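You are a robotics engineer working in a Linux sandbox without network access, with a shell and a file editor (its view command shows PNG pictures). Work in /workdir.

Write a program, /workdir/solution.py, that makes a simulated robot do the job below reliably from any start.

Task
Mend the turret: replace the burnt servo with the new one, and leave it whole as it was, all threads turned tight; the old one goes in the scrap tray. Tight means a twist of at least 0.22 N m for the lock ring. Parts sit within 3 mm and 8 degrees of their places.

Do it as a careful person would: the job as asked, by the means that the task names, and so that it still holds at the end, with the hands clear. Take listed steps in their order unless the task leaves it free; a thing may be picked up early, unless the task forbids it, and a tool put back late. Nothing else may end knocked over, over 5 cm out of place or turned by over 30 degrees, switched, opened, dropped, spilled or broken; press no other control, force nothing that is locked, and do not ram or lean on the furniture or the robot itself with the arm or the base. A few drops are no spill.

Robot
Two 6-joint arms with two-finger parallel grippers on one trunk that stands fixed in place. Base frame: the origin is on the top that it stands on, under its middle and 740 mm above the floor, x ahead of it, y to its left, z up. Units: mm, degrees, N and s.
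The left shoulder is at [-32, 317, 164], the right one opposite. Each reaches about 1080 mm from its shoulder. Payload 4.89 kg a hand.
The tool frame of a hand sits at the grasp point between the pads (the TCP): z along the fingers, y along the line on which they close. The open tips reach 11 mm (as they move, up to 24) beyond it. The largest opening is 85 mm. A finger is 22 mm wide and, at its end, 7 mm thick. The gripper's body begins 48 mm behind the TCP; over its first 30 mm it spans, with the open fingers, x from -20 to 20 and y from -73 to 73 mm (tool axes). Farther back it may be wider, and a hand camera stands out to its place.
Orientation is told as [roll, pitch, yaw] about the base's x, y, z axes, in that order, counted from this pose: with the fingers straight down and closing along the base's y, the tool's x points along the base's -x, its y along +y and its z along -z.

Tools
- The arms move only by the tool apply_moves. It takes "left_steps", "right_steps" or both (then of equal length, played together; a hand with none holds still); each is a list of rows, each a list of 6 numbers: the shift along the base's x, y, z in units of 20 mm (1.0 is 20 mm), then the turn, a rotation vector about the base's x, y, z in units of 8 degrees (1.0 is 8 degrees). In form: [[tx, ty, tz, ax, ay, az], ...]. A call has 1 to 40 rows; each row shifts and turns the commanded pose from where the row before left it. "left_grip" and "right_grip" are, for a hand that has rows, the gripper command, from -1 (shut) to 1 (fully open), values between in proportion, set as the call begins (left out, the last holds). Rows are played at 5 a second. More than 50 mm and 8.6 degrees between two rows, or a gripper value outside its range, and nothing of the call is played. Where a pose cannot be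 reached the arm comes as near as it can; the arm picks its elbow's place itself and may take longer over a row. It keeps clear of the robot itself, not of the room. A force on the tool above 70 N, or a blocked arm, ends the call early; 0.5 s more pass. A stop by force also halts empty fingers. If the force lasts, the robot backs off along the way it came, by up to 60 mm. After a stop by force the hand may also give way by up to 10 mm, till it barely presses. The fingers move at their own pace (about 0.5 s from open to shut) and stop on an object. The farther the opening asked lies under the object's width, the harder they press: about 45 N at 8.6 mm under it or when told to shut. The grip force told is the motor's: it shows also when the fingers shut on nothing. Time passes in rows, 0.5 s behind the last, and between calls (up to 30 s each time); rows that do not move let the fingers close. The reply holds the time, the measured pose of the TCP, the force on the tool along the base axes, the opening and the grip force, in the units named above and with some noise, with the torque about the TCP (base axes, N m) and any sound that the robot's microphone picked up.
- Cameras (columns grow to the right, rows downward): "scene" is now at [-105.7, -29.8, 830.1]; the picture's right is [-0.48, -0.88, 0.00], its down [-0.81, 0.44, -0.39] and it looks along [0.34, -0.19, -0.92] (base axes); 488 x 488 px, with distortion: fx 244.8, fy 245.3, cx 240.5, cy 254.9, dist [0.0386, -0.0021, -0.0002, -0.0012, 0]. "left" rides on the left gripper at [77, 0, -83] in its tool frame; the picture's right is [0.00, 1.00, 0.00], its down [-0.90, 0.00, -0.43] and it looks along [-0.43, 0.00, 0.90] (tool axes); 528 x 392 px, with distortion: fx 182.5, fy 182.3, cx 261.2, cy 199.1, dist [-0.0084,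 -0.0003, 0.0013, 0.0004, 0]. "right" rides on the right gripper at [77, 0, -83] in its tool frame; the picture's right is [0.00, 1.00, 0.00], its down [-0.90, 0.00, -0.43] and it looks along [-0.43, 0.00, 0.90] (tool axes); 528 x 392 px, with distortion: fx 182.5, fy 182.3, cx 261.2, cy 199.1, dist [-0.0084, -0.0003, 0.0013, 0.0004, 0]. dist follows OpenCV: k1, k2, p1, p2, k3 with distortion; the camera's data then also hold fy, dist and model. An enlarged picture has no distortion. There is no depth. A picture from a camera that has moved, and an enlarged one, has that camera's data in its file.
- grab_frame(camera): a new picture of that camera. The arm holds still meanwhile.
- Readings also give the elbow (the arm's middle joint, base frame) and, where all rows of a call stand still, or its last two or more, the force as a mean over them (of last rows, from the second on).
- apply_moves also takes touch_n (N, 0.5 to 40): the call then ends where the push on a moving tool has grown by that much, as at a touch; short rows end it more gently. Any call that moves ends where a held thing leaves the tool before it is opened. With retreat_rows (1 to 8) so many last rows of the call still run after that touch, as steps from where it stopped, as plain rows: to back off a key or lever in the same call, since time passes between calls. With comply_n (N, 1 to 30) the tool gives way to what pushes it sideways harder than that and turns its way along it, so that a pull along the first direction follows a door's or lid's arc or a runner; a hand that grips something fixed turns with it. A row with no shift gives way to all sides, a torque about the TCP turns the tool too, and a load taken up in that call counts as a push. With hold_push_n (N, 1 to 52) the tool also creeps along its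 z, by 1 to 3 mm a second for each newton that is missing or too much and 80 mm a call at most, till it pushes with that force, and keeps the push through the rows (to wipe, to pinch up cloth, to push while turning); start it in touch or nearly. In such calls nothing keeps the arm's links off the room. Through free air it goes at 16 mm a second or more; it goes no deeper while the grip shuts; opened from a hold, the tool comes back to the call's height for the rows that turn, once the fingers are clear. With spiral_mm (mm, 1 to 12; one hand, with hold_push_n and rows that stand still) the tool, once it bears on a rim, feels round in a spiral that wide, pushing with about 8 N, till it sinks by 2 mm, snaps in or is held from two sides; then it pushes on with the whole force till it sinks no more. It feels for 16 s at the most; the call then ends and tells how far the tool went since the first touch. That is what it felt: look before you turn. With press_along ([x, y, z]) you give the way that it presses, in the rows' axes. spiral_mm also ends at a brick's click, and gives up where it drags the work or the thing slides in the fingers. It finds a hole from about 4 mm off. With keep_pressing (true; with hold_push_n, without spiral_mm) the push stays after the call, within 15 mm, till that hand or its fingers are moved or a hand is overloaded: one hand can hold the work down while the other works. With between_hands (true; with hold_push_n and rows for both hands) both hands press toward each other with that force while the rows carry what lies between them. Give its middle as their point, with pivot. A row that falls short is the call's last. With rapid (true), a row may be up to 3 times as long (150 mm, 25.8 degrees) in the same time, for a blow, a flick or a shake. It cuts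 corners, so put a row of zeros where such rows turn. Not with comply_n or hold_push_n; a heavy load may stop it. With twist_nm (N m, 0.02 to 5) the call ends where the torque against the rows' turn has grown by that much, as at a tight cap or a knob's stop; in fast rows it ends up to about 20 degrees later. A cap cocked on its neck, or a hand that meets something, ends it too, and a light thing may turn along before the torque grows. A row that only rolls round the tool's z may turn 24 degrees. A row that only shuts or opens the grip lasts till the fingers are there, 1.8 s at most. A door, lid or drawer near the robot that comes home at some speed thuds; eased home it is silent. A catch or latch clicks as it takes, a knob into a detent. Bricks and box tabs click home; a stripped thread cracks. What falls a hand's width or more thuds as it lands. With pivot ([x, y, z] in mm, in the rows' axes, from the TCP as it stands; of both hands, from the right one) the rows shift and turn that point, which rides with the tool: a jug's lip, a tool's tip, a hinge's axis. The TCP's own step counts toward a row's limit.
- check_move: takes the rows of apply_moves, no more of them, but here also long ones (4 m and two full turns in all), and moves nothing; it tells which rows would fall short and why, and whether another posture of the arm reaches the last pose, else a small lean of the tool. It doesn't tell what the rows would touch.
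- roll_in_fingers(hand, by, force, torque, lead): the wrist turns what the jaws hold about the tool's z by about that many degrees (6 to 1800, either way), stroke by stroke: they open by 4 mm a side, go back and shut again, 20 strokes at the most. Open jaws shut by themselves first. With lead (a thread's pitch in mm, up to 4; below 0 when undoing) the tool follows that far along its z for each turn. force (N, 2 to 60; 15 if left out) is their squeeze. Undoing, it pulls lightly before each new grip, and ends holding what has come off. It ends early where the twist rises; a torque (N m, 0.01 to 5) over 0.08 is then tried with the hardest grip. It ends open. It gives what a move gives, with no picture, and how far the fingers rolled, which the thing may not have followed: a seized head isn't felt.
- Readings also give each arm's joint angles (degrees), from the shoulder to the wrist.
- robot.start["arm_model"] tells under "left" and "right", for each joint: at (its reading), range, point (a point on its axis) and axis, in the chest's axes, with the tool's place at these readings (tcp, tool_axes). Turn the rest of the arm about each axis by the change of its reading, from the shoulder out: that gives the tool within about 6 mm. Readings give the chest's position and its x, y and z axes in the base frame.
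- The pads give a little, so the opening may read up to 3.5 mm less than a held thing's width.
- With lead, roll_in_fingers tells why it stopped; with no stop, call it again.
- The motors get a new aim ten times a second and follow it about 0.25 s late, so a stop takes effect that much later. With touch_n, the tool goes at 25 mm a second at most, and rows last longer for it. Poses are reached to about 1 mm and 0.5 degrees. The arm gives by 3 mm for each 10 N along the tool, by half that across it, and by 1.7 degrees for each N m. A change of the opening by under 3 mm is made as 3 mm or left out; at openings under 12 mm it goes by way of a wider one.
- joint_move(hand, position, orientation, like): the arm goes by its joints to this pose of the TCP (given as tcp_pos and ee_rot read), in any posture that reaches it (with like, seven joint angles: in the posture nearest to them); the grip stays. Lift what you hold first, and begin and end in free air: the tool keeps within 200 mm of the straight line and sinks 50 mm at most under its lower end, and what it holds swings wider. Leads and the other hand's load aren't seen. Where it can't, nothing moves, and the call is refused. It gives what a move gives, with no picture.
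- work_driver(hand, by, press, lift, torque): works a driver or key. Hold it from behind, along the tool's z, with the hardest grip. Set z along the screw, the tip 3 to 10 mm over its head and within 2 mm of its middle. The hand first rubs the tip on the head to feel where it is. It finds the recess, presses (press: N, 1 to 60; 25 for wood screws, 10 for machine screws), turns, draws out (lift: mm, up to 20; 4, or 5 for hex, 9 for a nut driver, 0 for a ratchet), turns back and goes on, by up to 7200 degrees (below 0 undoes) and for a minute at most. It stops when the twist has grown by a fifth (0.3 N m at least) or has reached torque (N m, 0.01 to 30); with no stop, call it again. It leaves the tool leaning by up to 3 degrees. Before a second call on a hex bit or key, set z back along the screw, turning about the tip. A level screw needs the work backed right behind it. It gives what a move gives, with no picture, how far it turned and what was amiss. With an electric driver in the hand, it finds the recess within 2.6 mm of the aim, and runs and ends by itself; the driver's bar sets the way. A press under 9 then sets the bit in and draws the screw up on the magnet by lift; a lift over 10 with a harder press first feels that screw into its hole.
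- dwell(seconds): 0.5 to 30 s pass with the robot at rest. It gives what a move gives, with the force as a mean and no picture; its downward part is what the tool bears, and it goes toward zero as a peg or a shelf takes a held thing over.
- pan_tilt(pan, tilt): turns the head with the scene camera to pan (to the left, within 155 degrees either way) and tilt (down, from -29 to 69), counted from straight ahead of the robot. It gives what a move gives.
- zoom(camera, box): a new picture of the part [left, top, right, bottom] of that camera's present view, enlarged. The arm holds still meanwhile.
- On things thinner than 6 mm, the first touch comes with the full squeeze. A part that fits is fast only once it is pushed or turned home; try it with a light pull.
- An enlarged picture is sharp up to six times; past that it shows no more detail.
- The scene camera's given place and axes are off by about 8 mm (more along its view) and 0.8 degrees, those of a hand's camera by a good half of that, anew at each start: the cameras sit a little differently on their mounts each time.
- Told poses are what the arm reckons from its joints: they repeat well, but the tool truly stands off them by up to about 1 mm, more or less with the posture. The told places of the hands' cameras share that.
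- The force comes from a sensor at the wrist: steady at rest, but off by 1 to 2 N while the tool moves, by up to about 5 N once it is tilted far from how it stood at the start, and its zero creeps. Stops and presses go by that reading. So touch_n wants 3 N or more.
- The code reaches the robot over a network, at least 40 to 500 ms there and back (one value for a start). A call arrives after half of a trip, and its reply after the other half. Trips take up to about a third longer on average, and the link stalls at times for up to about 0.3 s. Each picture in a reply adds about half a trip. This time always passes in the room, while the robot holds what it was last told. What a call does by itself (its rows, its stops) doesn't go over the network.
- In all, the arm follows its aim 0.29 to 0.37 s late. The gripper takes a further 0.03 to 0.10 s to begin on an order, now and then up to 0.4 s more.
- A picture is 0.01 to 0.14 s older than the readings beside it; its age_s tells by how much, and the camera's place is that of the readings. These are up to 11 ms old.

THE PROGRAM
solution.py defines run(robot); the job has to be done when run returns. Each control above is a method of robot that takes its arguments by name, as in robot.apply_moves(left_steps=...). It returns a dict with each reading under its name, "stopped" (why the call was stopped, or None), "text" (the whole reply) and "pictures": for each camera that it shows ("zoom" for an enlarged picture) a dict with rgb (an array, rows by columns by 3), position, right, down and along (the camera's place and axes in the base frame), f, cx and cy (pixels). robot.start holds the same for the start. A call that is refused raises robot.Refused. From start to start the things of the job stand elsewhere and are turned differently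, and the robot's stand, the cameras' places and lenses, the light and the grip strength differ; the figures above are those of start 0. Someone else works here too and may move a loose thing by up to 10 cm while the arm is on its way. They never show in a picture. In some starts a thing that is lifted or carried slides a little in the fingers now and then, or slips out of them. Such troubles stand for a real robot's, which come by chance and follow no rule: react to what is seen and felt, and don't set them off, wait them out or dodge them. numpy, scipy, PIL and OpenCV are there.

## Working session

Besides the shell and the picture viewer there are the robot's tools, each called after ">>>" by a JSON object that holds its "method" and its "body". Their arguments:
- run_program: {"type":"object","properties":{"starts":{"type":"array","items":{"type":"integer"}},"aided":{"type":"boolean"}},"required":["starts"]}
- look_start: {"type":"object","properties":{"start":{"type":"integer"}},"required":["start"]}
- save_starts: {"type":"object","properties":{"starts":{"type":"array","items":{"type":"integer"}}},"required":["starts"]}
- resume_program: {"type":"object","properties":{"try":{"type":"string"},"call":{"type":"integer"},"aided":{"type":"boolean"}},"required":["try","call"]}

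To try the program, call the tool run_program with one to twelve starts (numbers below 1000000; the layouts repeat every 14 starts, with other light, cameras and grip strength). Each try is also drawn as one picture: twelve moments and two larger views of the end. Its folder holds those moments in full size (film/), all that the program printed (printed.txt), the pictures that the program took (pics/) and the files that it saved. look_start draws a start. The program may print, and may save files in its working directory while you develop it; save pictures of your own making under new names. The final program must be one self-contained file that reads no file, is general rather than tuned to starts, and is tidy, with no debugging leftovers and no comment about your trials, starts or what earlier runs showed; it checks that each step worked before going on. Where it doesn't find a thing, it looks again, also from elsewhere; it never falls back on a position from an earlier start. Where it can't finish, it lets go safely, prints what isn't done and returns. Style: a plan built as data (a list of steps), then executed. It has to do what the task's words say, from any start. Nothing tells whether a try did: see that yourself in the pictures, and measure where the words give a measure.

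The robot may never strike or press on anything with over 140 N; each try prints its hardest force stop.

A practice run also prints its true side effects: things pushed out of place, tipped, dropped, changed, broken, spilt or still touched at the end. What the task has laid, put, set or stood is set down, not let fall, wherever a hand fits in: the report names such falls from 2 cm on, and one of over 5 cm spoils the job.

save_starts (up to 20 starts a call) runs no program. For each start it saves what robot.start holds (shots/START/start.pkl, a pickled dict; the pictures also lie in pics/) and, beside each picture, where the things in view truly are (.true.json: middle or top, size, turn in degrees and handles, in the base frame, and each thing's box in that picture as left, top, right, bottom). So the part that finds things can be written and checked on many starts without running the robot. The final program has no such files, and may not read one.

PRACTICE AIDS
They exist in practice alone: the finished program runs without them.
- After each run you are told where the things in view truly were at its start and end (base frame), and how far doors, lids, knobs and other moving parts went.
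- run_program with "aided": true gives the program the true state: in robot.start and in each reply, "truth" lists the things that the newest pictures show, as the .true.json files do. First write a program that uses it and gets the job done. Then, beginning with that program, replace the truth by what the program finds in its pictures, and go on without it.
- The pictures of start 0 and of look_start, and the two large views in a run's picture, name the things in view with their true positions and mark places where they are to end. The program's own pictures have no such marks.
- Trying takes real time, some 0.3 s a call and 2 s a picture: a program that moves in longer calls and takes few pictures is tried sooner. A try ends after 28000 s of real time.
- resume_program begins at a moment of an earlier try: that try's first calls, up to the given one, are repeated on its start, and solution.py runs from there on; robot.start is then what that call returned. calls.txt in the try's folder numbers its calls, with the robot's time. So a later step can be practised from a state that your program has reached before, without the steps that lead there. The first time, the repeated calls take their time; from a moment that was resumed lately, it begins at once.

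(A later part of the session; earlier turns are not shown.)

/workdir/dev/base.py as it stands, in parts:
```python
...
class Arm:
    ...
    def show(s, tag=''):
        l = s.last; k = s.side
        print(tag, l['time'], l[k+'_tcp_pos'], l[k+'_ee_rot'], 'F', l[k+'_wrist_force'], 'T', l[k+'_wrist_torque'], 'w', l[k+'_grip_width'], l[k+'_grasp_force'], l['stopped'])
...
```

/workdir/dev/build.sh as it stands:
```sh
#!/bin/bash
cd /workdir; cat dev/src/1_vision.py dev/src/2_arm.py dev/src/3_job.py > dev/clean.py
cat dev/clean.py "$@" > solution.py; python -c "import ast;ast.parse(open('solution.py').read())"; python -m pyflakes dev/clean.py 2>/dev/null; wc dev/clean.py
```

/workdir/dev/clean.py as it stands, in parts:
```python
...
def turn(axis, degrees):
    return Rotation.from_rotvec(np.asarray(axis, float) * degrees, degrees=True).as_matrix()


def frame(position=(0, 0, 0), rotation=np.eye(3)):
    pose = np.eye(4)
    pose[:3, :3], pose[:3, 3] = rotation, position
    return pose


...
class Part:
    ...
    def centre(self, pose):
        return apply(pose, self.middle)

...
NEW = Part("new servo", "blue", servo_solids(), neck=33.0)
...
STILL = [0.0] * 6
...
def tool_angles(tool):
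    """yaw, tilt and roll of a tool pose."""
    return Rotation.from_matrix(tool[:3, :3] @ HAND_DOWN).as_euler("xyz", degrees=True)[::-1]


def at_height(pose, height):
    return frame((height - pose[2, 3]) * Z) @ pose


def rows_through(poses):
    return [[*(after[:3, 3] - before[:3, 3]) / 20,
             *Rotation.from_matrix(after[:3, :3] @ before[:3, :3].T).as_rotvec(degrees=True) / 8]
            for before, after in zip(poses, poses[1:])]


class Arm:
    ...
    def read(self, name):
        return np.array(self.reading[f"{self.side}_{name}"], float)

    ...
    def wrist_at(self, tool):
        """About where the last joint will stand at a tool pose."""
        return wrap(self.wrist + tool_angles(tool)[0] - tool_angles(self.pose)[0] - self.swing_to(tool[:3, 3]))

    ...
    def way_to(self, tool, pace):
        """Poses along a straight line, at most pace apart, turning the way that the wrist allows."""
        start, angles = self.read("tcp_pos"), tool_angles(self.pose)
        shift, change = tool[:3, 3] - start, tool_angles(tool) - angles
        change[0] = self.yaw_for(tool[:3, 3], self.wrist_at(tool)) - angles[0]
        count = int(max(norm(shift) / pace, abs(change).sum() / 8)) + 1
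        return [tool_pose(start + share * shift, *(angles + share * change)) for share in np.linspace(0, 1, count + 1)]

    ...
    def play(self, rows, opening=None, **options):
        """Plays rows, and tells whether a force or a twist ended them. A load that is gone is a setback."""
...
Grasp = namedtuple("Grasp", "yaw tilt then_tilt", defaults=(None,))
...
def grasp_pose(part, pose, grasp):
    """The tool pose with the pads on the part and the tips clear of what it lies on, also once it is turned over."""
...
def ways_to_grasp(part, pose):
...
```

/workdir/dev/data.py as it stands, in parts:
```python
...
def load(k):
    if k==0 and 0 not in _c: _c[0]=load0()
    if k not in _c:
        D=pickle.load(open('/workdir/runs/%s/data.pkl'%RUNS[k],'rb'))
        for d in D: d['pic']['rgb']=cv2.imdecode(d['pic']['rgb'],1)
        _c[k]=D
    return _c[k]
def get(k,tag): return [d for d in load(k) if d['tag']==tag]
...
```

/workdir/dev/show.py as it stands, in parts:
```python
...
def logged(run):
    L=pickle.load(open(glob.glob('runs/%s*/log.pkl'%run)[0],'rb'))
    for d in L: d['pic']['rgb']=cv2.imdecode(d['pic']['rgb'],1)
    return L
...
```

```bash
cd /workdir && for k in 4 9 3 5 7; do echo "--- $k"; awk '/put the new servo in/{c++} {print} /SEATED/{exit}' runs/022_start$k/printed.txt | cut -c1-200; done
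```

```text
--- 4
    0 == swing the idle arm out of the way
    0 == find the turret
   14   sight #2 q[0.69, 0.77] scanner head [ 234.4 -312.8   74.4] yaw -2 up [0. 0. 1.] err [-0.3  0.2 -0.6] tyaw -90.0 ttilt 0
   16   sight #4 q[0.9] scanner head [ 235.4 -315.    74. ] yaw -180 up [ 0.  0. -1.] err [ 4.1 -2.  -1. ] tyaw -90.0 ttilt 0
   20   sight #7 q[0.71] scanner head [ 234.7 -313.3   74.4] yaw -1 up [0. 0. 1.] err [ 0.  -0.2 -0.6] tyaw -90.0 ttilt 0
   23   sight #9 q[0.9] scanner head [ 234.6 -315.    74.2] yaw -0 up [ 0.  0. -1.] err [-0.1 -1.9 -0.8] tyaw -90.0 ttilt 0
   30   sight #12 q[0.65, 0.8] scanner head [ 234.4 -311.8   74.4] yaw -1 up [-0.   0.1  1. ] err [-0.3  1.3 -0.6] tyaw -90.0 ttilt 0
   33   sight #14 q[0.89] scanner head [ 235.1 -315.    73.9] yaw 180 up [ 0.  0. -1.] err [ 3.8 -2.  -1.1] tyaw -90.0 ttilt 0
   38   sight #17 q[0.66, 0.74] scanner head [ 234.9 -312.7   74.6] yaw -2 up [0. 0. 1.] err [ 0.2  0.4 -0.4] tyaw -90.0 ttilt 0
   40   sight #19 q[0.83] scanner head [ 235.1 -314.8   74. ] yaw 179 up [ 0.  0. -1.] err [ 3.8 -1.8 -1. ] tyaw -90.0 ttilt 0
   48   sight #22 q[0.65, 0.72] scanner head [ 235.4 -313.5   74.3] yaw -2 up [0. 0. 1.] err [ 0.7 -0.4 -0.7] tyaw -90.0 ttilt 0
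   51   sight #24 q[0.53, 0.98] scanner head [ 234.9 -314.1   65.2] yaw -0 up [-0.  0.  1.] err [ 0.2 -1.1 -9.8] tyaw -90.0 ttilt 0
   68 == find the new servo
   68   sight #30 q[0.69, 0.7] new servo [ 311.  -339.2   22.5] yaw -152 up [0. 0. 1.] err [ 1.  -0.2 -1.5] tyaw -151.0 ttilt 0
   74   sight #32 q[0.77] new servo [ 310.5 -339.3   22.8] yaw -151 up [0. 0. 1.] err [ 0.5 -0.3 -1.2] tyaw -151.0 ttilt 0
   74 == find the scrap tray
   74   sight #34 q[0.99] scrap tray [ 218.9 -139.6   13.3] yaw 92 up [0. 0. 1.] err [-0.1 -1.6  0.3] tyaw -88.0 ttilt 0
   76   sight #36 q[0.98] scrap tray [ 218.8 -139.8   13.4] yaw 92 up [0. 0. 1.] err [-0.2 -1.8  0.4] tyaw -88.0 ttilt 0
   78   sight #38 q[0.85] scrap tray [ 218.8 -140.8   14.2] yaw 92 up [0. 0. 1.] err [-0.2 -2.8  1.2] tyaw -88.0 ttilt 0
   78 == take the head off
   80   spot [ 351.1 -169.2    0. ]
   84   sight #40 q[0.75] scanner head [ 235.7 -313.3   74.6] yaw 0 up [0. 0. 1.] err [ 1.  -0.3 -0.4] tyaw -90.0 ttilt 0
   92  PICK #41 q[0.84, 0.9] scanner head [360.1   0. ] w 48.0 err [-0.1 -0.2 -0. ] tyaw -90.0 ttilt 0
  106   sight #42 q[0.9] scanner head [ 351.1 -168.9   17. ] yaw 0 up [0. 0. 1.] err [ 0.4  0.1 -0. ] tyaw -90.0 ttilt 0
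  106 == unscrew the lock ring
  110   spot [343.1 -69.2   0. ]
  133   stroke False wrist 140.3 z 59.5 pull 6.3 twist 0.01 F [ 0.4 -0.6 -6.4] [235.0, -305.0, 44.0]
  152   stroke False wrist 140.5 z 61.1 pull 5.6 twist -0.04 F [ 1.   3.5 -5.9] [235.0, -305.0, 46.0]
  171   stroke False wrist 139.7 z 63.2 pull 6.3 twist 0.01 F [ 0.1 -0.4 -6. ] [235.0, -305.0, 48.0]
  190   stroke False wrist 140.3 z 67.3 pull 1.1 twist -0.02 F [ 0.1  0.5 -1. ] [235.0, -305.0, 52.0]
  207   sight #44 q[0.93] lock ring [343.3 -68.7   7.4] yaw -1 up [0. 0. 1.] err [0.3 0.3 0.4] tyaw -125.0 ttilt 0
  207 == put the burnt servo in the scrap tray
  217  PICK #44 q[0.93] burnt servo [270.1   0. ] w 16.0 err [ 0.  -0.2  0.5] tyaw -90.0 ttilt 0
  222   sight #45 q[0.77] scrap tray [ 220.9 -138.6   11.5] yaw 92 up [0. 0. 1.] err [ 1.9 -0.6 -1.5] tyaw -88.0 ttilt 0
  231   sight #46 q[0.97] burnt servo [ 217.8 -140.8   24.8] yaw -178 up [0. 0. 1.] err [-0.2 -0.8 -1.2] tyaw -178.0 ttilt 0
  231 == put the new servo in
  238   sight #47 q[0.99] new servo [ 309.9 -339.2   23. ] yaw -151 up [0. 0. 1.] err [-0.1 -0.2 -1. ] tyaw -151.0 ttilt 0
  246  PICK #48 q[0.95, 0.89] new servo [28.8  0. ] w 16.0 err [ 0.  -0.5 -0. ] tyaw -151.0 ttilt 1
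  251   inhand #49 q[0.83, 0.82, 0.83] [ 0.2  0.1 26.6] err [-0.1  0.2  0.6] tyaw -90.0 ttilt 0
  262   inserted gap -0.0 [0.5 0.2 1.2] [235.0, -305.0, 44.0]
  267  SEATED #51 q[0.93, 0.93, 0.93] [ 0.5 -0.5 -0.3] err [ 0.6 -0.7  0.2] tyaw -90.0 ttilt 0
--- 9
    0 == swing the idle arm out of the way
    0 == find the turret
   15   sight #2 q[0.75] scanner head [ 232.7 -315.6   75. ] yaw -1 up [0. 0. 1.] err [-2.  -2.6  0. ] tyaw -90.0 ttilt 0
   19   sight #4 q[0.82] scanner head [ 232.6 -313.4   76.1] yaw -0 up [0. 0. 1.] err [-2.1 -0.4  1.1] tyaw -90.0 ttilt 0
   39 == find the new servo
   39   sight #10 q[0.99] new servo [ 247.9 -438.7   22.6] yaw 66 up [0. 0. 1.] err [ 0.9 -0.7 -1.4] tyaw 65.0 ttilt 0
   47   sight #12 q[0.98] new servo [ 247.6 -438.    22.5] yaw 65 up [0. 0. 1.] err [ 0.6 -0.  -1.5] tyaw 65.0 ttilt 0
   47 == find the scrap tray
   47   sight #14 q[0.87] scrap tray [ 209.9 -123.2   12.8] yaw 98 up [0. 0. 1.] err [-0.1 -1.2 -0.2] tyaw -82.0 ttilt 0
   51   sight #16 q[0.92] scrap tray [ 209.8 -123.5   12.8] yaw 98 up [0. 0. 1.] err [-0.2 -1.5 -0.2] tyaw -82.0 ttilt 0
   54   sight #18 q[0.83] scrap tray [ 209.6 -123.5   13. ] yaw 98 up [0. 0. 1.] err [-0.4 -1.5 -0. ] tyaw -82.0 ttilt 0
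   54 == take the head off
   58   spot [ 363.1 -305.     0. ]
   63   sight #20 q[0.78] scanner head [ 235.6 -312.9   74.2] yaw 0 up [0. 0. 1.] err [ 0.9  0.1 -0.8] tyaw -90.0 ttilt 0
   74  PICK #21 q[0.86, 0.9] scanner head [360.2   0. ] w 48.0 err [ 0.7  0.2 -0.2] tyaw -90.0 ttilt 0
   90   sight #22 q[0.89] scanner head [ 363.5 -304.7   18.7] yaw 0 up [0. 0. 1.] err [ 0.8  0.3 -0.3] tyaw -90.0 ttilt 0
   90 == unscrew the lock ring
   96   spot [ 347.1 -169.     0. ]
  121   stroke False wrist 140.1 z 59.3 pull 6.5 twist -0.02 F [-0.1  0.  -6.3] [235.0, -305.0, 44.0]
  143   stroke False wrist 140.0 z 61.6 pull 6.4 twist -0.03 F [ 0.6 -0.4 -6.1] [235.0, -305.0, 46.0]
  164   stroke False wrist 140.2 z 63.3 pull 6.5 twist -0.03 F [ 0.8 -0.3 -6. ] [235.0, -305.0, 48.0]
  185   stroke False wrist 140.3 z 67.4 pull 0.4 twist 0.01 F [ 0.5  0.1 -0.1] [234.0, -306.0, 52.0]
  204   sight #24 q[0.94] lock ring [ 346.6 -169.4    7. ] yaw -1 up [0. 0. 1.] err [-0.4  0.6  0. ] tyaw -125.0 ttilt 0
  204 == put the burnt servo in the scrap tray
  216  PICK #24 q[0.94] burnt servo [270.2   0. ] w 16.0 err [0.6 0.  0.5] tyaw -90.0 ttilt 0
  222   sight #25 q[0.74] scrap tray [ 211.5 -122.1   11.2] yaw 98 up [0. 0. 1.] err [ 1.5 -0.1 -1.8] tyaw -82.0 ttilt 0
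  232   sight #26 q[0.96] burnt servo [ 208.  -123.3   24.5] yaw -171 up [0. 0. 1.] err [-1.  -0.3 -1.5] tyaw -171.0 ttilt 0
  232 == put the new servo in
  238   sight #27 q[0.98] new servo [ 247.3 -438.4   22.6] yaw 65 up [0. 0. 1.] err [ 0.3 -0.4 -1.4] tyaw 65.0 ttilt 0
  251  PICK #28 q[0.93, 0.88] new servo [245.5   0. ] w 16.0 err [-0.2 -0.3 -0.4] tyaw 65.0 ttilt 1
  251    STOP ["left joints allow a turn about the tool's z of: [120.0, -130.0]", 'stopped in row 8 (left hand): the held thing left the tool; the commanded pose is now the measured one'] [0.1, -0.7, 
put the new servo in: the part slipped out of the fingers
  258   sight #30 q[0.98] new servo [ 247.6 -437.8   22.9] yaw 65 up [0. 0. 1.] err [ 0.6 -0.8 -1.1] tyaw 65.0 ttilt 0
  266   sight #32 q[1.0] new servo [ 248.3 -438.8   22.6] yaw 65 up [0. 0. 1.] err [ 1.3 -1.8 -1.4] tyaw 65.0 ttilt 0
  270   spot [331.1 -65.    0. ]
  276   sight #34 q[0.94] new servo [ 247.4 -438.1   22.9] yaw 65 up [0. 0. 1.] err [ 0.4 -1.1 -1.1] tyaw 65.0 ttilt 0
  287  PICK #35 q[0.79, 0.62] new servo [245.4 -12. ] w 16.0 err [ 0.6 -0.8 -0.4] tyaw 65.0 ttilt 1
  306   sight #36 q[0.94] new servo [331.5 -64.6  21.5] yaw -180 up [0. 0. 1.] err [ 0.5  0.4 -0.5] tyaw -180.0 ttilt 0
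  309   sight #37 q[1.0] new servo [331.2 -64.9  20.8] yaw -180 up [0. 0. 1.] err [ 0.2  0.1 -1.2] tyaw -180.0 ttilt 0
  320  PICK #38 q[0.95, 0.9] new servo [0.3 0. ] w 16.0 err [ 0.2 -0.1 -0.3] tyaw -180.0 ttilt 0
  326   inhand #39 q[0.74, 0.74, 0.74] [-0.1  0.2 35. ] err [ 0.4 -0.1 -0.5] tyaw -89.0 ttilt 2
  338   inserted gap -1.0 [0.9 0.3 1.3] [235.0, -305.0, 44.0]
  346  SEATED #41 q[0.85, 0.84, 0.84] [ 0.2 -0.1 -0.9] err [ 0.2 -0.1 -0.4] tyaw -89.0 ttilt 0
--- 3
    0 == swing the idle arm out of the way
    0 == find the turret
   17   sight #2 q[0.72] scanner head [ 240.8 -315.6   74.3] yaw -1 up [0. 0. 1.] err [ 6.1 -2.6 -0.7] tyaw -90.0 ttilt 0
   22   sight #4 q[0.91] scanner head [ 240.2 -314.5   75.4] yaw 0 up [0. 0. 1.] err [ 5.5 -1.5  0.4] tyaw -90.0 ttilt 0
   44 == find the new servo
   44   sight #10 q[0.77] new servo [ 255.6 -425.5   23.1] yaw 124 up [0. 0. 1.] err [ 1.6 -0.5 -0.9] tyaw 123.0 ttilt 0
   54   sight #12 q[0.77] new servo [ 256.  -426.3   22.7] yaw 122 up [0. 0. 1.] err [ 2.  -1.3 -1.3] tyaw 123.0 ttilt 0
   54 == find the scrap tray
   54   sight #14 q[0.85] scrap tray [ 232.9 -112.    12.8] yaw 89 up [0. 0. 1.] err [ 0.9 -2.  -0.2] tyaw -91.0 ttilt 0
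   59   sight #16 q[0.85] scrap tray [ 232.3 -111.4   12.9] yaw 89 up [0. 0. 1.] err [ 0.3 -1.4 -0.1] tyaw -91.0 ttilt 0
   63   sight #18 q[0.74] scrap tray [ 232.7 -115.2   12.8] yaw 89 up [0. 0. 1.] err [ 0.7 -5.2 -0.2] tyaw -91.0 ttilt 0
   63 == take the head off
   68   spot [ 363.2 -329.2    0. ]
   74   sight #20 q[0.79] scanner head [ 235.5 -313.    74.5] yaw 0 up [0. 0. 1.] err [ 0.8 -0.  -0.5] tyaw -90.0 ttilt 0
   89  PICK #21 q[0.86, 0.9] scanner head [360.3   0. ] w 47.9 err [-0.3 -0.2 -0.2] tyaw -90.0 ttilt 1
  107   sight #22 q[0.9] scanner head [ 363.6 -329.4   18.8] yaw 0 up [0. 0. 1.] err [ 0.9 -0.4 -0.2] tyaw -90.0 ttilt 0
  107 == unscrew the lock ring
  113   spot [ 371.2 -169.2    0. ]
  142   stroke False wrist 140.2 z 59.3 pull 6.5 twist -0.03 F [ 0.3  0.2 -5.8] [235.0, -305.0, 44.0]
  165   stroke False wrist 140.6 z 61.2 pull 5.8 twist -0.02 F [ 2.3  2.7 -4.8] [235.0, -305.0, 46.0]
  187   stroke False wrist 139.4 z 63.1 pull 5.8 twist -0.02 F [ 0.1  0.8 -5. ] [235.0, -305.0, 48.0]
  211   stroke False wrist 140.6 z 66.8 pull 0.3 twist -0.02 F [-0.3 -0.1  0.4] [236.0, -305.0, 52.0]
  231   sight #24 q[0.98] lock ring [ 371.5 -169.6    7.3] yaw -2 up [0. 0. 1.] err [0.5 0.4 0.3] tyaw -125.0 ttilt 0
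  231 == put the burnt servo in the scrap tray
  246  PICK #24 q[0.98] burnt servo [270.3   0. ] w 16.0 err [-0.  -0.2  0.5] tyaw -89.0 ttilt 0
  253   sight #25 q[0.71] scrap tray [ 231.5 -109.9   11.3] yaw 89 up [0. 0. 1.] err [-0.5  0.1 -1.7] tyaw -91.0 ttilt 0
  264   sight #26 q[1.0] burnt servo [ 232.6 -116.1   25. ] yaw -0 up [0. 0. 1.] err [ 0.6 -0.1 -1. ] tyaw -1.0 ttilt 0
  264 == put the new servo in
  271   sight #27 q[0.96] new servo [ 255.2 -425.4   22.6] yaw 123 up [0. 0. 1.] err [ 1.2 -0.4 -1.4] tyaw 123.0 ttilt 0
  282  PICK #28 q[0.91, 0.87] new servo [-57.6   0. ] w 16.0 err [ 1.  -0.4 -1.4] tyaw 123.0 ttilt 1
  291   inhand #29 q[0.75, 0.76, 0.78] [-0.1  0.1 27.1] err [ 0.2  0.3 -0.7] tyaw -90.0 ttilt 1
  303    STOP ["left joints allow a turn about the tool's z of: [330.0, -20.0]", 'the left tool went since the first touch: [0.8, 0.7, 0.0]', 'stopped in row 3 (left hand): it sank and bears again, or
  320   inserted gap -1.4 [-1.4 -0.3  2.5] [236.0, -305.0, 44.0]
  328  SEATED #31 q[0.74, 0.75, 0.76] [ 0.6  0.7 -0.6] err [ 0.9  0.6 -0.1] tyaw -90.0 ttilt 0
--- 5
    0 == swing the idle arm out of the way
    0 == find the turret
   15   sight #2 q[0.71] scanner head [ 236.5 -309.5   74.9] yaw -1 up [0. 0. 1.] err [ 1.8  3.5 -0.1] tyaw -90.0 ttilt 0
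   18   sight #4 q[0.83] scanner head [ 236.1 -310.4   73.7] yaw -0 up [0. 0. 1.] err [ 1.4  2.6 -1.3] tyaw -90.0 ttilt 0
   39 == find the new servo
   39   sight #10 q[0.31, 0.46] new servo none at [394.8  58.9  15. ]
   50   sight #12 q[0.94] new servo [ 358.6 -475.4   23. ] yaw -46 up [0. 0. 1.] err [ 0.6 -1.4 -1. ] tyaw -46.0 ttilt 0
   54   sight #14 q[0.96] new servo [ 357.8 -474.6   23. ] yaw -46 up [0. 0. 1.] err [-0.2 -0.6 -1. ] tyaw -46.0 ttilt 0
   54 == find the scrap tray
   54   sight #16 q[0.71] scrap tray [ 184.7 -130.5   12.4] yaw 101 up [0. 0. 1.] err [ 0.7 -5.5 -0.6] tyaw -79.0 ttilt 0
   60   sight #18 q[0.9] scrap tray [ 184.5 -126.9   13.1] yaw 101 up [0. 0. 1.] err [ 0.5 -1.9  0.1] tyaw -79.0 ttilt 0
   60 == take the head off
   63   spot [ 362.8 -305.1    0. ]
   69   sight #20 q[0.75] scanner head [ 234.9 -313.1   74.6] yaw -0 up [0. 0. 1.] err [ 0.2 -0.1 -0.4] tyaw -90.0 ttilt 0
   80  PICK #21 q[0.81, 0.88] scanner head [359.9   0. ] w 48.0 err [0.  0.2 0.4] tyaw -90.0 ttilt 0
   96   sight #22 q[0.89] scanner head [ 362.5 -305.4   19. ] yaw -0 up [0. 0. 1.] err [-0.2 -0.4  0. ] tyaw -90.0 ttilt 0
   96 == unscrew the lock ring
  103   spot [ 322.8 -169.1    0. ]
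  130   stroke False wrist 140.5 z 59.3 pull 6.4 twist -0.02 F [ 0.5 -0.3 -6.5] [235.0, -305.0, 44.0]
  152   stroke False wrist 139.8 z 62.1 pull 5.4 twist -0.03 F [ 0.3 -0.2 -6.3] [235.0, -305.0, 46.0]
  174   stroke False wrist 140.1 z 63.4 pull 5.1 twist 0.01 F [-1.1  0.  -6.1] [235.0, -305.0, 48.0]
  201   stroke False wrist 140.2 z 67.6 pull 0.7 twist 0.03 F [-0.2  0.5 -1.2] [234.0, -305.0, 53.0]
  220   sight #24 q[0.96] lock ring [ 322.4 -169.4    7.4] yaw -1 up [0. 0. 1.] err [-0.6 -0.4  0.4] tyaw -125.0 ttilt 0
  220 == put the burnt servo in the scrap tray
  233  PICK #24 q[0.96] burnt servo [269.9   0. ] w 16.1 err [ 0.  -0.1  0.5] tyaw -90.0 ttilt 0
  238   sight #25 q[0.72] scrap tray [ 185.7 -124.8   11.4] yaw 101 up [0. 0. 1.] err [ 1.7  0.2 -1.6] tyaw -79.0 ttilt 0
  250   sight #26 q[0.97] burnt servo [ 183.5 -128.    25.1] yaw -169 up [0. 0. 1.] err [-0.5 -0.  -0.9] tyaw -169.0 ttilt 0
  250 == put the new servo in
  261   spot [310.8 -69.1   0. ]
  266   sight #28 q[0.95] new servo [ 358.4 -474.6   23.5] yaw -46 up [0. 0. 1.] err [ 0.4 -0.6 -0.5] tyaw -46.0 ttilt 0
  278  PICK #29 q[0.87, 0.84] new servo [314.5 -12. ] w 16.1 err [ 0.2 -0.8 -0.8] tyaw -46.0 ttilt 0
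  297   sight #30 q[0.92] new servo [310.4 -69.5  22.3] yaw 0 up [0. 0. 1.] err [-0.6 -0.5  0.3] tyaw 0.0 ttilt 0
  301   sight #31 q[0.99] new servo [310.4 -69.4  21.2] yaw 0 up [0. 0. 1.] err [-0.6 -0.4 -0.8] tyaw 0.0 ttilt 0
  312  PICK #32 q[0.94, 0.89] new servo [360.1   0. ] w 16.1 err [-0.6 -0.6 -0.6] tyaw 0.0 ttilt 0
  320   inhand #33 q[0.82, 0.82, 0.65] [ 0.1  0.1 27.6] err [-0.   0.1  0.1] tyaw -90.0 ttilt 0
  333   inserted gap -0.6 [-1.1  0.3  0.8] [235.0, -305.0, 44.0]
  341  SEATED #35 q[0.8, 0.8, 0.8] [ 0.4 -0.3  0.7] err [ 0.1 -0.4  1.2] tyaw -90.0 ttilt 0
--- 7
    0 == swing the idle arm out of the way
    0 == find the turret
   16   sight #2 q[0.81] scanner head [ 232.8 -315.6   74.5] yaw 180 up [ 0.  0. -1.] err [ 1.5 -2.6 -0.5] tyaw -90.0 ttilt 0
   19   sight #4 q[0.93] scanner head [ 231.7 -314.    74.4] yaw 0 up [0. 0. 1.] err [-3.  -1.  -0.6] tyaw -90.0 ttilt 0
   37 == find the new servo
   37   sight #10 q[0.75] new servo [ 265.1 -443.4   21.9] yaw -52 up [0. 0. 1.] err [ 1.1 -2.4 -2.1] tyaw -51.0 ttilt 0
   46   sight #12 q[0.64, 0.75] new servo [ 264.5 -442.5   22.7] yaw -52 up [0. 0. 1.] err [ 0.5 -1.5 -1.3] tyaw -51.0 ttilt 0
   46 == find the scrap tray
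   46   sight #14 q[0.95] scrap tray [ 239.9 -127.4   13.3] yaw 122 up [0. 0. 1.] err [-0.1 -1.4  0.3] tyaw -58.0 ttilt 0
   50   sight #16 q[0.94] scrap tray [ 239.8 -127.6   13.4] yaw 122 up [0. 0. 1.] err [-0.2 -1.6  0.4] tyaw -58.0 ttilt 0
   53   sight #18 q[0.86] scrap tray [ 239.9 -128.7   14.5] yaw 122 up [0. 0. 1.] err [-0.1 -2.7  1.5] tyaw -58.0 ttilt 0
   53 == take the head off
   56   spot [ 359.1 -305.3    0. ]
   61   sight #20 q[0.77] scanner head [ 235.4 -313.1   74.9] yaw -0 up [0. 0. 1.] err [ 0.7 -0.1 -0.1] tyaw -90.0 ttilt 0
   72  PICK #21 q[0.84, 0.9] scanner head [360.   0.] w 48.0 err [-0.4 -0.2  0.2] tyaw -90.0 ttilt 0
   87   sight #22 q[0.85] scanner head [ 359.6 -305.7   18.7] yaw -0 up [0. 0. 1.] err [ 0.9  0.3 -0.3] tyaw -90.0 ttilt 0
   87 == unscrew the lock ring
   92   spot [ 379.1 -169.3    0. ]
  118   stroke False wrist 140.5 z 59.2 pull 5.8 twist -0.04 F [-3.3 -0.1 -5.8] [235.0, -305.0, 44.0]
  138   stroke False wrist 139.7 z 61.5 pull 5.8 twist 0.00 F [ 0.   0.1 -6.3] [235.0, -305.0, 46.0]
  159   stroke False wrist 140.2 z 63.5 pull 6.6 twist -0.02 F [-0.1  0.6 -6.9] [235.0, -305.0, 48.0]
  179   stroke False wrist 140.0 z 67.6 pull 0.5 twist -0.01 F [ 0.5  1.  -0.6] [235.0, -305.0, 53.0]
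  196   sight #24 q[0.94] lock ring [ 379.3 -169.6    7.5] yaw -1 up [0. 0. 1.] err [ 0.3 -0.6  0.5] tyaw -125.0 ttilt 0
  196 == put the burnt servo in the scrap tray
  208  PICK #24 q[0.94] burnt servo [270.   0.] w 15.9 err [-0.  -0.3  0.5] tyaw -90.0 ttilt 0
  213   sight #25 q[0.79] scrap tray [ 241.3 -124.4   11.6] yaw 122 up [0. 0. 1.] err [ 1.3  1.6 -1.4] tyaw -58.0 ttilt 0
  223   sight #26 q[0.92] burnt servo [ 239.3 -129.6   24.8] yaw -148 up [0. 0. 1.] err [-0.7 -0.6 -1.2] tyaw -148.0 ttilt 0
  223 == put the new servo in
  228   sight #27 q[0.84] new servo [ 264.7 -442.3   21.9] yaw -52 up [0. 0. 1.] err [ 0.7 -1.3 -2.1] tyaw -51.0 ttilt 0
  238  PICK #28 q[0.77, 0.72] new servo [308.5   0. ] w 15.9 err [ 0.6 -1.3 -1.9] tyaw -52.0 ttilt 1
  244   inhand #29 q[0.69, 0.67, 0.52] [-0.1  0.  27.9] err [ 0.4 -1.1 -1.1] tyaw -90.0 ttilt 1
  256   inserted gap -1.8 [ 0.  -0.3  1. ] [235.0, -305.0, 44.0]
  263  SEATED #31 q[0.74, 0.73, 0.74] [-0.1  0.7  1.7] err [0.  0.4 2.2] tyaw -90.0 ttilt 0
```

View /workdir/runs/022_start0/film.png

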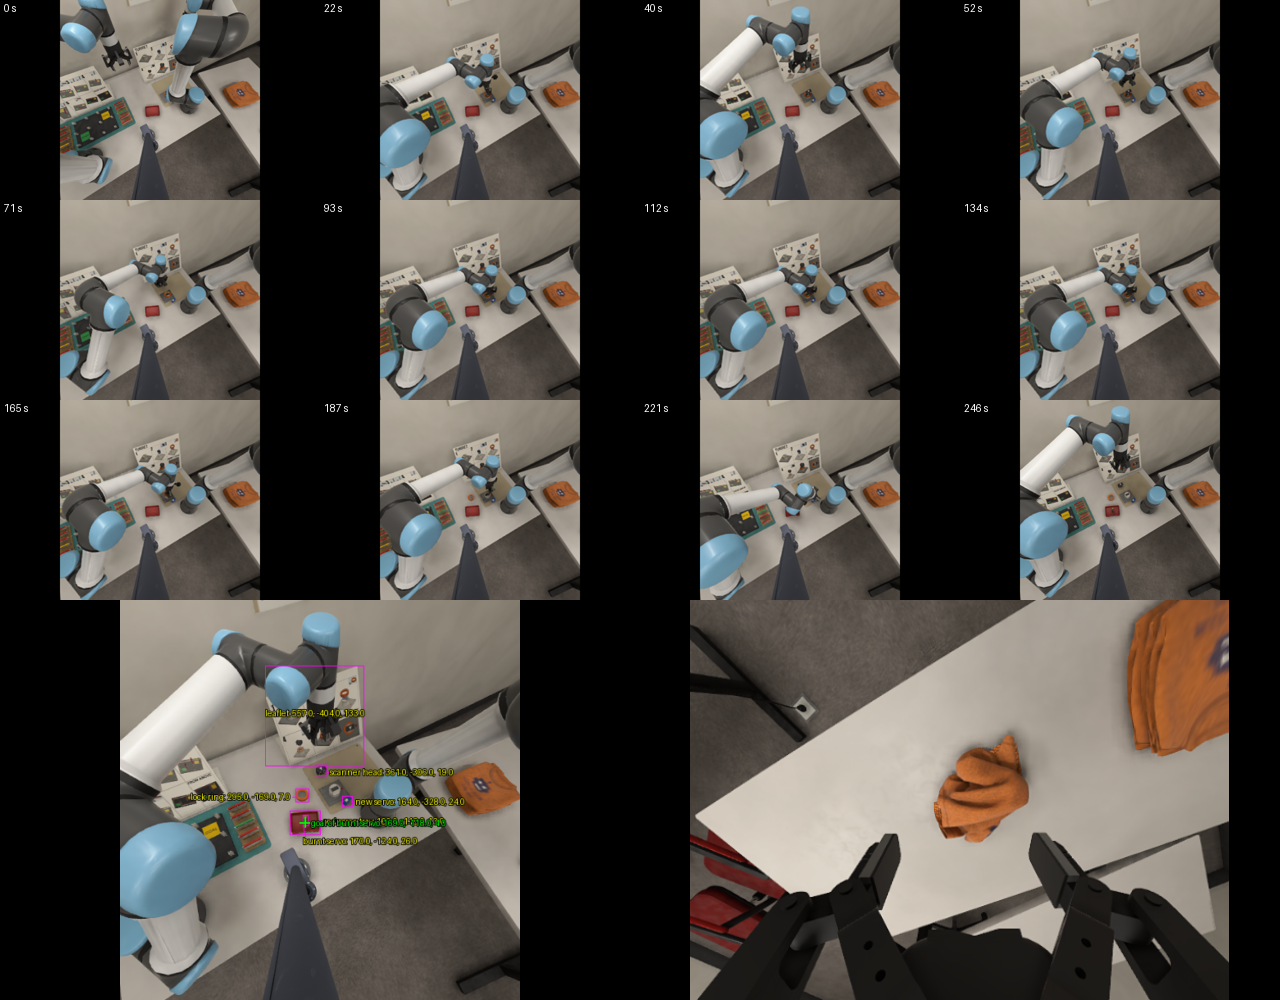

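```bash
cd /workdir && sed -n 118,145p runs/022_start0/calls.txt; grep -n "tilt" dev/aided.py | head -40; cat dev/data.py | head -40; python - <<'E'
import json,glob
for k in range(14):
    f=glob.glob(f'/workdir/shots/{k}/**/*scene*.true.json',recursive=True)
    if not f: print(k,'none'); continue
    t=json.load(open(f[0]))
    t=t.get('things',t) if isinstance(t,dict) else t
    print(k,[(x['name'],x.get('centre'),x.get('yaw')) for x in t if x['name'] in('new servo','lock ring','red scrap tray')])
E
```

```text
118 204.2 s apply_moves
119 205.8 s apply_moves
120 207.5 s apply_moves
121 207.6 s zoom
122 209.3 s check_move
123 209.4 s check_move
124 209.5 s check_move
125 209.6 s check_move
126 209.8 s check_move
127 209.9 s check_move
128 210.0 s check_move
129 211.8 s apply_moves
130 214.3 s apply_moves
131 214.4 s grab_frame
132 215.4 s check_move
133 219.0 s apply_moves
134 219.1 s zoom
135 221.1 s apply_moves
136 222.7 s apply_moves
137 225.0 s apply_moves
138 226.0 s apply_moves
139 226.1 s zoom
140 228.0 s apply_moves
141 229.7 s apply_moves
142 231.5 s apply_moves
143 233.2 s apply_moves
144 235.0 s apply_moves
145 235.1 s grab_frame
10:        s.r=robot; s.last=robot.start; s.held=None; s.rel=None; s.data=[]; s.known={}; s.yaw=0.; s.tilt=0.
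22:                    print('  MOVED',s.last['time'],x['name'],o['centre'],o['yaw'],'->',x['centre'],x['yaw'],x.get('tilt'),'tcp',s.p)
31:            if s.rel is None: s.rel=rel; s.t0=x['tilt']
32:            if np.linalg.norm(rel-s.rel)>1.6 or abs(x['tilt']-s.t0)>1:
33:                print('  SLID',s.last['time'],s.held,s.rel.round(1),'->',rel.round(1),'tilt',x['tilt'],'yaw',x['yaw'],'c',x['centre'],'w',s.w,'tcp',s.p); s.rel=rel; s.t0=x['tilt']
35:    def to(s,p,yaw=None,tilt=None,mm=35,deg=8,grip=None):
36:        yaw=s.yaw if yaw is None else yaw; tilt=s.tilt if tilt is None else tilt
38:        n=int(max(1,np.ceil(np.linalg.norm(d)/mm),np.ceil(np.hypot(yaw-s.yaw,tilt-s.tilt)/deg)))
41:            R2=rot_of([0,s.tilt+(tilt-s.tilt)*i/n,s.yaw+(yaw-s.yaw)*i/n])
43:        rows+=Z; s.yaw,s.tilt=yaw,tilt
85:        print('picked',name,h.last['time'],'yaw',yy,'tilt',t,'w',h.w)
89:        print('  LOST',h.held,h.known[h.held]); n=h.held; h.held=None; h.mv(Z*5,85); h.to([h.p[0],h.p[1],170],tilt=0); h.frame('lost '+n); h.zoom('lost '+n,h.c(n),60); print(h.known[n]); raise StopIteration
109:    robot.pan_tilt(pan=-35,tilt=62); h.frame('scene','scene'); h.keep('scenezoom',robot.zoom(camera='scene',box=[150,150,350,350]),'zoom')
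150:    print('END',{k:(v['centre'],v['yaw'],v.get('tilt')) for k,v in h.known.items() if k in('new servo','scanner head','lock ring','burnt servo')})
import pickle, cv2, numpy as np, glob
RUNS = {1:'015_start1',**{k:'016_start%d'%k for k in range(2,10)}}
_c={}
def load0():
    import json
    D=[]
    T={'scanner head':dict(centre=[233,-313,75],yaw=-90,tilt=0),'lock ring':dict(centre=[235,-305,42],yaw=-90,tilt=0)}
    tr=json.load(open('/workdir/shots/0/pics/000_scene.true.json'))['things']; T={t['name']:t for t in tr}
    for n,tag in((11,'cal'),(16,'cal'),(19,'cal'),(26,'cal'),(19,'near new servo'),(21,'near new servo'),(26,'near new servo'),(28,'near new servo')):
        f='/workdir/runs/004_start0/pics/%03d_zoom'%n; j=json.load(open(f+'.json'))
        pic={k:np.array(v) if isinstance(v,list) else v for k,v in j.items()}; pic['rgb']=cv2.imread(f+'.png')[:,:,::-1].copy()
        C=np.column_stack([pic[k] for k in('right','down','along')]); R=C@np.array([[0,1,0],[-.902,0,-.431],[-.431,0,.902]])
        D.append(dict(tag=tag,pic=pic,p=pic['position']-R@[77,0,-83],R=R,w=85,truth=T))
    return D
def load(k):
    if k==0 and 0 not in _c: _c[0]=load0()
    if k not in _c:
        D=pickle.load(open('/workdir/runs/%s/data.pkl'%RUNS[k],'rb'))
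        for d in D: d['pic']['rgb']=cv2.imdecode(d['pic']['rgb'],1)
        _c[k]=D
    return _c[k]
def get(k,tag): return [d for d in load(k) if d['tag']==tag]
def sheet(imgs,cols,path='/tmp/m.png',w=None,labels=None):
    h0,w0=imgs[0].shape[:2]; w=w or w0; h=int(h0*w/w0)
    ims=[cv2.resize(i,(w,h),interpolation=cv2.INTER_AREA if i.shape[1]>w else cv2.INTER_CUBIC) for i in imgs]
    if labels:
        for i,l in zip(ims,labels): cv2.putText(i,str(l),(3,14),0,0.5,(0,0,0),3); cv2.putText(i,str(l),(3,14),0,0.5,(255,255,0),1)
    while len(ims)%cols: ims.append(np.zeros_like(ims[0]))
    m=np.vstack([np.hstack(ims[i:i+cols]) for i in range(0,len(ims),cols)])
    cv2.imwrite(path,m[:,:,::-1])
0 [('new servo', [164.0, -328.0, 24.0], 107.0), ('lock ring', [235.0, -305.0, 42.0], -90.0), ('red scrap tray', [169.0, -118.0, 13.0], -113.0)]
1 [('new servo', [432.0, -308.0, 24.0], -164.0), ('lock ring', [285.0, -305.0, 42.0], -90.0), ('red scrap tray', [248.0, -101.0, 13.0], -97.0)]
2 [('new servo', [365.0, -399.0, 24.0], 76.0), ('lock ring', [235.0, -305.0, 42.0], -90.0), ('red scrap tray', [263.0, -137.0, 13.0], -76.0)]
3 [('new servo', [254.0, -425.0, 24.0], 123.0), ('lock ring', [235.0, -305.0, 42.0], -90.0)]
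4 [('new servo', [310.0, -339.0, 24.0], -151.0), ('lock ring', [235.0, -305.0, 42.0], -90.0)]
5 [('new servo', [358.0, -474.0, 24.0], -46.0), ('lock ring', [235.0, -305.0, 42.0], -90.0), ('red scrap tray', [184.0, -125.0, 13.0], -79.0)]
6 [('new servo', [275.0, -369.0, 24.0], -2.0), ('lock ring', [235.0, -305.0, 42.0], -90.0), ('red scrap tray', [158.0, -131.0, 13.0], -85.0)]
7 [('new servo', [264.0, -441.0, 24.0], -51.0), ('lock ring', [235.0, -305.0, 42.0], -90.0), ('red scrap tray', [240.0, -126.0, 13.0], -58.0)]
8 [('new servo', [158.0, -300.0, 24.0], 176.0), ('lock ring', [235.0, -305.0, 42.0], -90.0)]
9 [('new servo', [247.0, -438.0, 24.0], 65.0), ('lock ring', [235.0, -305.0, 42.0], -90.0), ('red scrap tray', [210.0, -122.0, 13.0], -82.0)]
10 [('new servo', [356.0, -416.0, 24.0], 10.0), ('lock ring', [235.0, -305.0, 42.0], -90.0), ('red scrap tray', [235.0, -127.0, 13.0], -126.0)]
11 [('new servo', [250.0, -412.0, 24.0], 3.0), ('lock ring', [285.0, -255.0, 42.0], -90.0), ('red scrap tray', [255.0, -93.0, 13.0], -81.0)]
12 [('new servo', [421.0, -306.0, 24.0], 50.0), ('lock ring', [285.0, -305.0, 42.0], -90.0)]
13 [('new servo', [235.0, -437.0, 24.0], 101.0), ('lock ring', [235.0, -305.0, 42.0], -90.0), ('red scrap tray', [190.0, -136.0, 13.0], -110.0)]
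```

```bash
cd /workdir && cat dev/show.py; ls runs/022_start0; python dev/show.py 022_start0 28 29
```

```text
"""usage: show.py RUN n n n ...   draws logged views with their best fit"""
import sys; __n=__name__; __name__='x'
exec(open('dev/t1.py').read())
def logged(run):
    L=pickle.load(open(glob.glob('runs/%s*/log.pkl'%run)[0],'rb'))
    for d in L: d['pic']['rgb']=cv2.imdecode(d['pic']['rgb'],1)
    return L
def lview(d): return View(d['pic'],d['mount'],d['tool'],d['w'])
if __n=='__main__':
    L=logged(sys.argv[1]); ims=[];lab=[]
    for n in sys.argv[2:]:
        d=L[int(n)]; v=lview(d)
        if d['fits']:
            name,pose,q=max(d['fits'],key=lambda f:f[2]); ims.append(overlay(v,PART[name],pose)); lab.append('%s %s %.2f'%(n,name,q))
        else: ims.append(v.rgb); lab.append(n)
    sheet(ims,min(4,len(ims)),w=400,labels=lab)
calls.txt
film
film.png
log.pkl
pics
printed.txt
solution.py
```

```bash
cd /workdir && cat > dev/probe.py <<'E'

def run(robot):
    np.set_printoptions(precision=1, suppress=True, linewidth=200)
    arm = Arm.__new__(Arm); arm.robot, arm.side, arm.reading = robot, 'left', dict(robot.start)
    arm.base = np.array([60., 420, 0]); arm.is_shut, arm.held_width = False, None
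    arm.play([STILL]*2)
    print('at', arm.read('tcp_pos'), arm.read('ee_rot'), arm.read('joint angles'), arm.reading['right_joint angles'])
    pose = frame([164, -328, 2], turn(Z, 107))
    def txt(r): return [l for l in r['text'].split('\n') if not l.startswith(('time', 'left_', 'right_', 'chest', 'head pan'))]
    for g in ways_to_grasp(NEW, pose) + [Grasp(y, t) for y in (17, 197) for t in (0, -12, 12, -22, 22, -30, 32)]:
        tool = grasp_pose(NEW, pose, g)
        way = arm.way_to(at_height(tool, 125), 40)
        rows = rows_through([way[0], way[len(way)//2], way[-1], tool])
        print(np.array(g[:2]), round(arm.wrist_at(tool)), txt(robot.check_move(left_steps=rows)))
E
dev/build.sh dev/probe.py
```

```text
 1248  7062 59959 dev/clean.py
```

>>> {"method": "resume_program", "body": {"try": "022_start0", "call": 130, "aided": true}}

```text
start 0: the program ran to its end; ended at 219 s after 31 calls; force stops 0; side effects: none; picture: runs/023_start0/film.png
truly, at the start (base frame, mm): new servo middle [164.0, -328.0, 24.0], turned 107.0 degrees; scanner head middle [233.0, -313.0, 75.0], turned -90.0 degrees; lock ring middle [235.0, -305.0, 42.0], turned -90.0 degrees; burnt servo middle [235.0, -305.0, 44.0], turned -90.0 degrees; scrap tray top [169.0, -118.0, 4.0], turned -113.0 degrees; leaflet middle [557.0, -404.0, 133.0], turned -92.0 degrees; red-topped wall middle [372.0, 104.0, 23.0], turned -90.0 degrees; red-topped wall middle [326.0, 104.0, 23.0], turned -90.0 degrees; green-topped wall middle [280.0, 104.0, 23.0], turned -90.0 degrees; red-topped wall middle [234.0, 104.0, 23.0], turned -90.0 degrees; red-topped wall middle [188.0, 104.0, 23.0], turned -90.0 degrees; red scrap tray middle [169.0, -118.0, 13.0], turned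 -113.0 degrees
truly, at the end (base frame, mm): new servo middle [164.0, -328.0, 24.0], turned 107.0 degrees; scanner head middle [361.0, -306.0, 19.0], turned -90.0 degrees; lock ring middle [295.0, -169.0, 7.0], turned -124.0 degrees; burnt servo middle [170.0, -124.0, 26.0], turned -23.0 degrees; scrap tray top [169.0, -118.0, 4.0], turned -113.0 degrees; leaflet middle [557.0, -404.0, 133.0], turned -92.0 degrees; red scrap tray middle [169.0, -118.0, 13.0], turned -113.0 degrees
2.] 179 ['left hand would fall short: row 2, 3 (row 2: joint 6 at its end (1 is at the shoulder); short by 7.0 mm and 3.0 degrees; another posture of the arm reaches the last pose)']
[17  0] 88 ['left hand would fall short: row 2, 3 (row 2: the arm would meet the other arm; short by 4.0 mm and 0.0 degrees; no clear posture reaches the last pose from here; it does with the tool turned by [-14.0, -4.0, 0.0] degrees about the base axes)']
[ 17 -12] 89 ['left hand would fall short: row 2, 3 (row 2: the arm would meet the other arm; short by 23.0 mm and 2.0 degrees; no clear posture reaches the last pose from here; it does with the tool turned by [-14.0, -4.0, -3.0] degrees about the base axes)']
[17 12] 88 ['left hand would fall short: row 3 (row 3: the arm would meet the other arm; short by 30.0 mm and 0.0 degrees; no clear posture reaches the last pose from here; it does with the tool turned by [-14.0, -4.0, 3.0] degrees about the base axes)']
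[ 17 -22] 89 ['left hand would fall short: row 2, 3 (row 2: the arm would meet the other arm; short by 36.0 mm and 4.0 degrees; no clear posture reaches the last pose from here; it does with the tool turned by [-25.0, 15.0, -8.0] degrees about the base axes)']
[17 22] 88 ['every row is in reach']
[ 17 -30] 89 ['left hand would fall short: row 2, 3 (row 2: the arm would meet the other arm; short by 45.0 mm and 6.0 degrees; no clear posture reaches the last pose from here; it does with the tool turned by [-24.0, 15.0, -11.0] degrees about the base axes)']
[17 32] 88 ['every row is in reach']
[197   0] -92 ['every row is in reach']
[197 -12] -92 ['every row is in reach']
[197  12] -91 ['left hand would fall short: row 2, 3 (row 2: the arm would meet the other arm; short by 4.0 mm and 3.0 degrees; no clear posture reaches the last pose from here; it does with the tool turned by [-14.0, -4.0, -3.0] degrees about the base axes)']
[197 -22] -92 ['every row is in reach']
[197  22] -91 ['left hand would fall short: row 2, 3 (row 2: the arm would meet the other arm; short by 27.0 mm and 18.0 degrees; no clear posture reaches the last pose from here; it does with the tool turned by [-13.0, 7.0, -4.0] degrees about the base axes)']
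[197 -30] -92 ['every row is in reach']
[197  32] -91 ['left hand would fall short: row 2, 3 (row 2: the arm would meet the other arm; short by 41.0 mm and 28.0 degrees; no clear posture reaches the last pose from here; it does with the tool turned by [-23.0, 15.0, -11.0] degrees about the base axes)']
```

View /tmp/m.png

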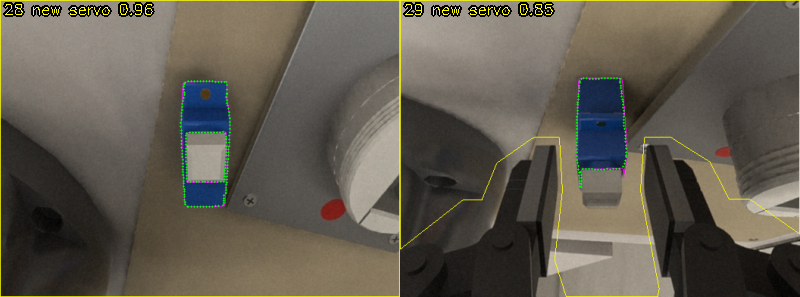

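```bash
cd /workdir && cut -c1-250 runs/023_start0/printed.txt | head -22; python - <<'E'
import sys; sys.argv=['x']
__name__='y'
exec(open('dev/show.py').read())
L=logged('022_start0')
np.set_printoptions(precision=1,suppress=True)
for n in (27,28,29,30): 
    t=L[n]['tool']; print(n,t[:3,3],tool_angles(t),L[n]['w'],[(f[0],NEW.centre(f[1]),f[2]) for f in L[n]['fits']])
E
```

```text
at [ 305.2 -265.   310. ] [-0.1  0.   0.3] [59.7 31.8  0.  54.3 86.1 90.  59.9] [-160.5, 18.5, 0.0, 75.7, 94.3, 89.8, -34.8]
[-73.   0.] -2 ['left hand would fall short: row 3 (row 3: the arm would meet the other arm; short by 51.0 mm and 0.0 degrees; no clear posture reaches the last pose from here; it does with the tool turned by [-4.0, 14.0, 0.0] degrees about the base 
[-73. -12.] -2 ["left hand would fall short: row 3 (row 3: the arm would meet the robot's body; short by 15.0 mm and 0.0 degrees; no clear posture reaches the last pose from here; it does with the tool turned by [-4.0, 14.0, -3.0] degrees about the b
[-73.  12.] -2 ['left hand would fall short: row 2, 3 (row 2: the arm would meet the other arm; short by 10.0 mm and 3.0 degrees; no clear posture reaches the last pose from here; it does with the tool turned by [-9.0, 28.0, 6.0] degrees about the ba
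[-73. -22.] -2 ["left hand would fall short: row 3 (row 3: the arm would meet the robot's body; short by 13.0 mm and 0.0 degrees; no clear posture reaches the last pose from here; it does with the tool turned by [-4.0, 13.0, -6.0] degrees about the b
[-73.  22.] -2 ['left hand would fall short: row 2, 3 (row 2: the arm would meet the other arm; short by 20.0 mm and 6.0 degrees; no clear posture reaches the last pose from here; it does with the tool turned by [-8.0, 27.0, 11.0] degrees about the b
[-73. -30.] -2 ['every row is in reach']
[-73.  32.] -2 ["left hand would fall short: row 2, 3 (row 2: the arm would meet the robot's body; short by 30.0 mm and 10.0 degrees; no clear posture reaches the last pose from here)"]
[-73.  42.] -2 ['left hand would fall short: row 2, 3 (row 2: joint 3 at its end (1 is at the shoulder); short by 62.0 mm and 22.0 degrees; no clear posture reaches the last pose from here)']
[107.   0.] 178 ['left hand would fall short: row 2, 3 (row 2: joint 6 at its end (1 is at the shoulder); short by 6.0 mm and 3.0 degrees; no clear posture reaches the last pose from here; it does with the tool turned by [-13.0, 7.0, 0.0] degrees abo
[107. -12.] 178 ['left hand would fall short: row 2, 3 (row 2: joint 6 at its end (1 is at the shoulder); short by 7.0 mm and 3.0 degrees; no clear posture reaches the last pose from here; it does with the tool turned by [-26.0, 14.0, 4.0] degrees ab
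[107.  12.] 178 ['left hand would fall short: row 2, 3 (row 2: joint 6 at its end (1 is at the shoulder); short by 6.0 mm and 3.0 degrees; no clear posture reaches the last pose from here; it does with the tool turned by [-13.0, 7.0, -2.0] degrees ab
[107. -22.] 178 ['left hand would fall short: row 2, 3 (row 2: the arm would meet the other arm; short by 17.0 mm and 8.0 degrees; no clear posture reaches the last pose from here; it does with the tool turned by [-26.0, 13.0, 8.0] degrees about the 
[107.  22.] 178 ['left hand would fall short: row 2, 3 (row 2: joint 6 at its end (1 is at the shoulder); short by 6.0 mm and 3.0 degrees; no clear posture reaches the last pose from here; it does with the tool turned by [-14.0, -4.0, 0.0] degrees ab
[107. -30.] 178 ["left hand would fall short: row 2, 3 (row 2: the arm would meet the robot's body; short by 48.0 mm and 22.0 degrees; no clear posture reaches the last pose from here)"]
[107.  32.] 178 ['left hand would fall short: row 2, 3 (row 2: joint 6 at its end (1 is at the shoulder); short by 6.0 mm and 3.0 degrees; another posture of the arm reaches the last pose)']
[107.  42.] 179 ['left hand would fall short: row 2, 3 (row 2: joint 6 at its end (1 is at the shoulder); short by 7.0 mm and 3.0 degrees; another posture of the arm reaches the last pose)']
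[17  0] 88 ['left hand would fall short: row 2, 3 (row 2: the arm would meet the other arm; short by 4.0 mm and 0.0 degrees; no clear posture reaches the last pose from here; it does with the tool turned by [-14.0, -4.0, 0.0] degrees about the base a
[ 17 -12] 89 ['left hand would fall short: row 2, 3 (row 2: the arm would meet the other arm; short by 23.0 mm and 2.0 degrees; no clear posture reaches the last pose from here; it does with the tool turned by [-14.0, -4.0, -3.0] degrees about the ba
[17 12] 88 ['left hand would fall short: row 3 (row 3: the arm would meet the other arm; short by 30.0 mm and 0.0 degrees; no clear posture reaches the last pose from here; it does with the tool turned by [-14.0, -4.0, 3.0] degrees about the base axe
[ 17 -22] 89 ['left hand would fall short: row 2, 3 (row 2: the arm would meet the other arm; short by 36.0 mm and 4.0 degrees; no clear posture reaches the last pose from here; it does with the tool turned by [-25.0, 15.0, -8.0] degrees about the ba
[17 22] 88 ['every row is in reach']Traceback (most recent call last):
  File "<stdin>", line 7, in <module>
NameError: name 'tool_angles' is not defined
```

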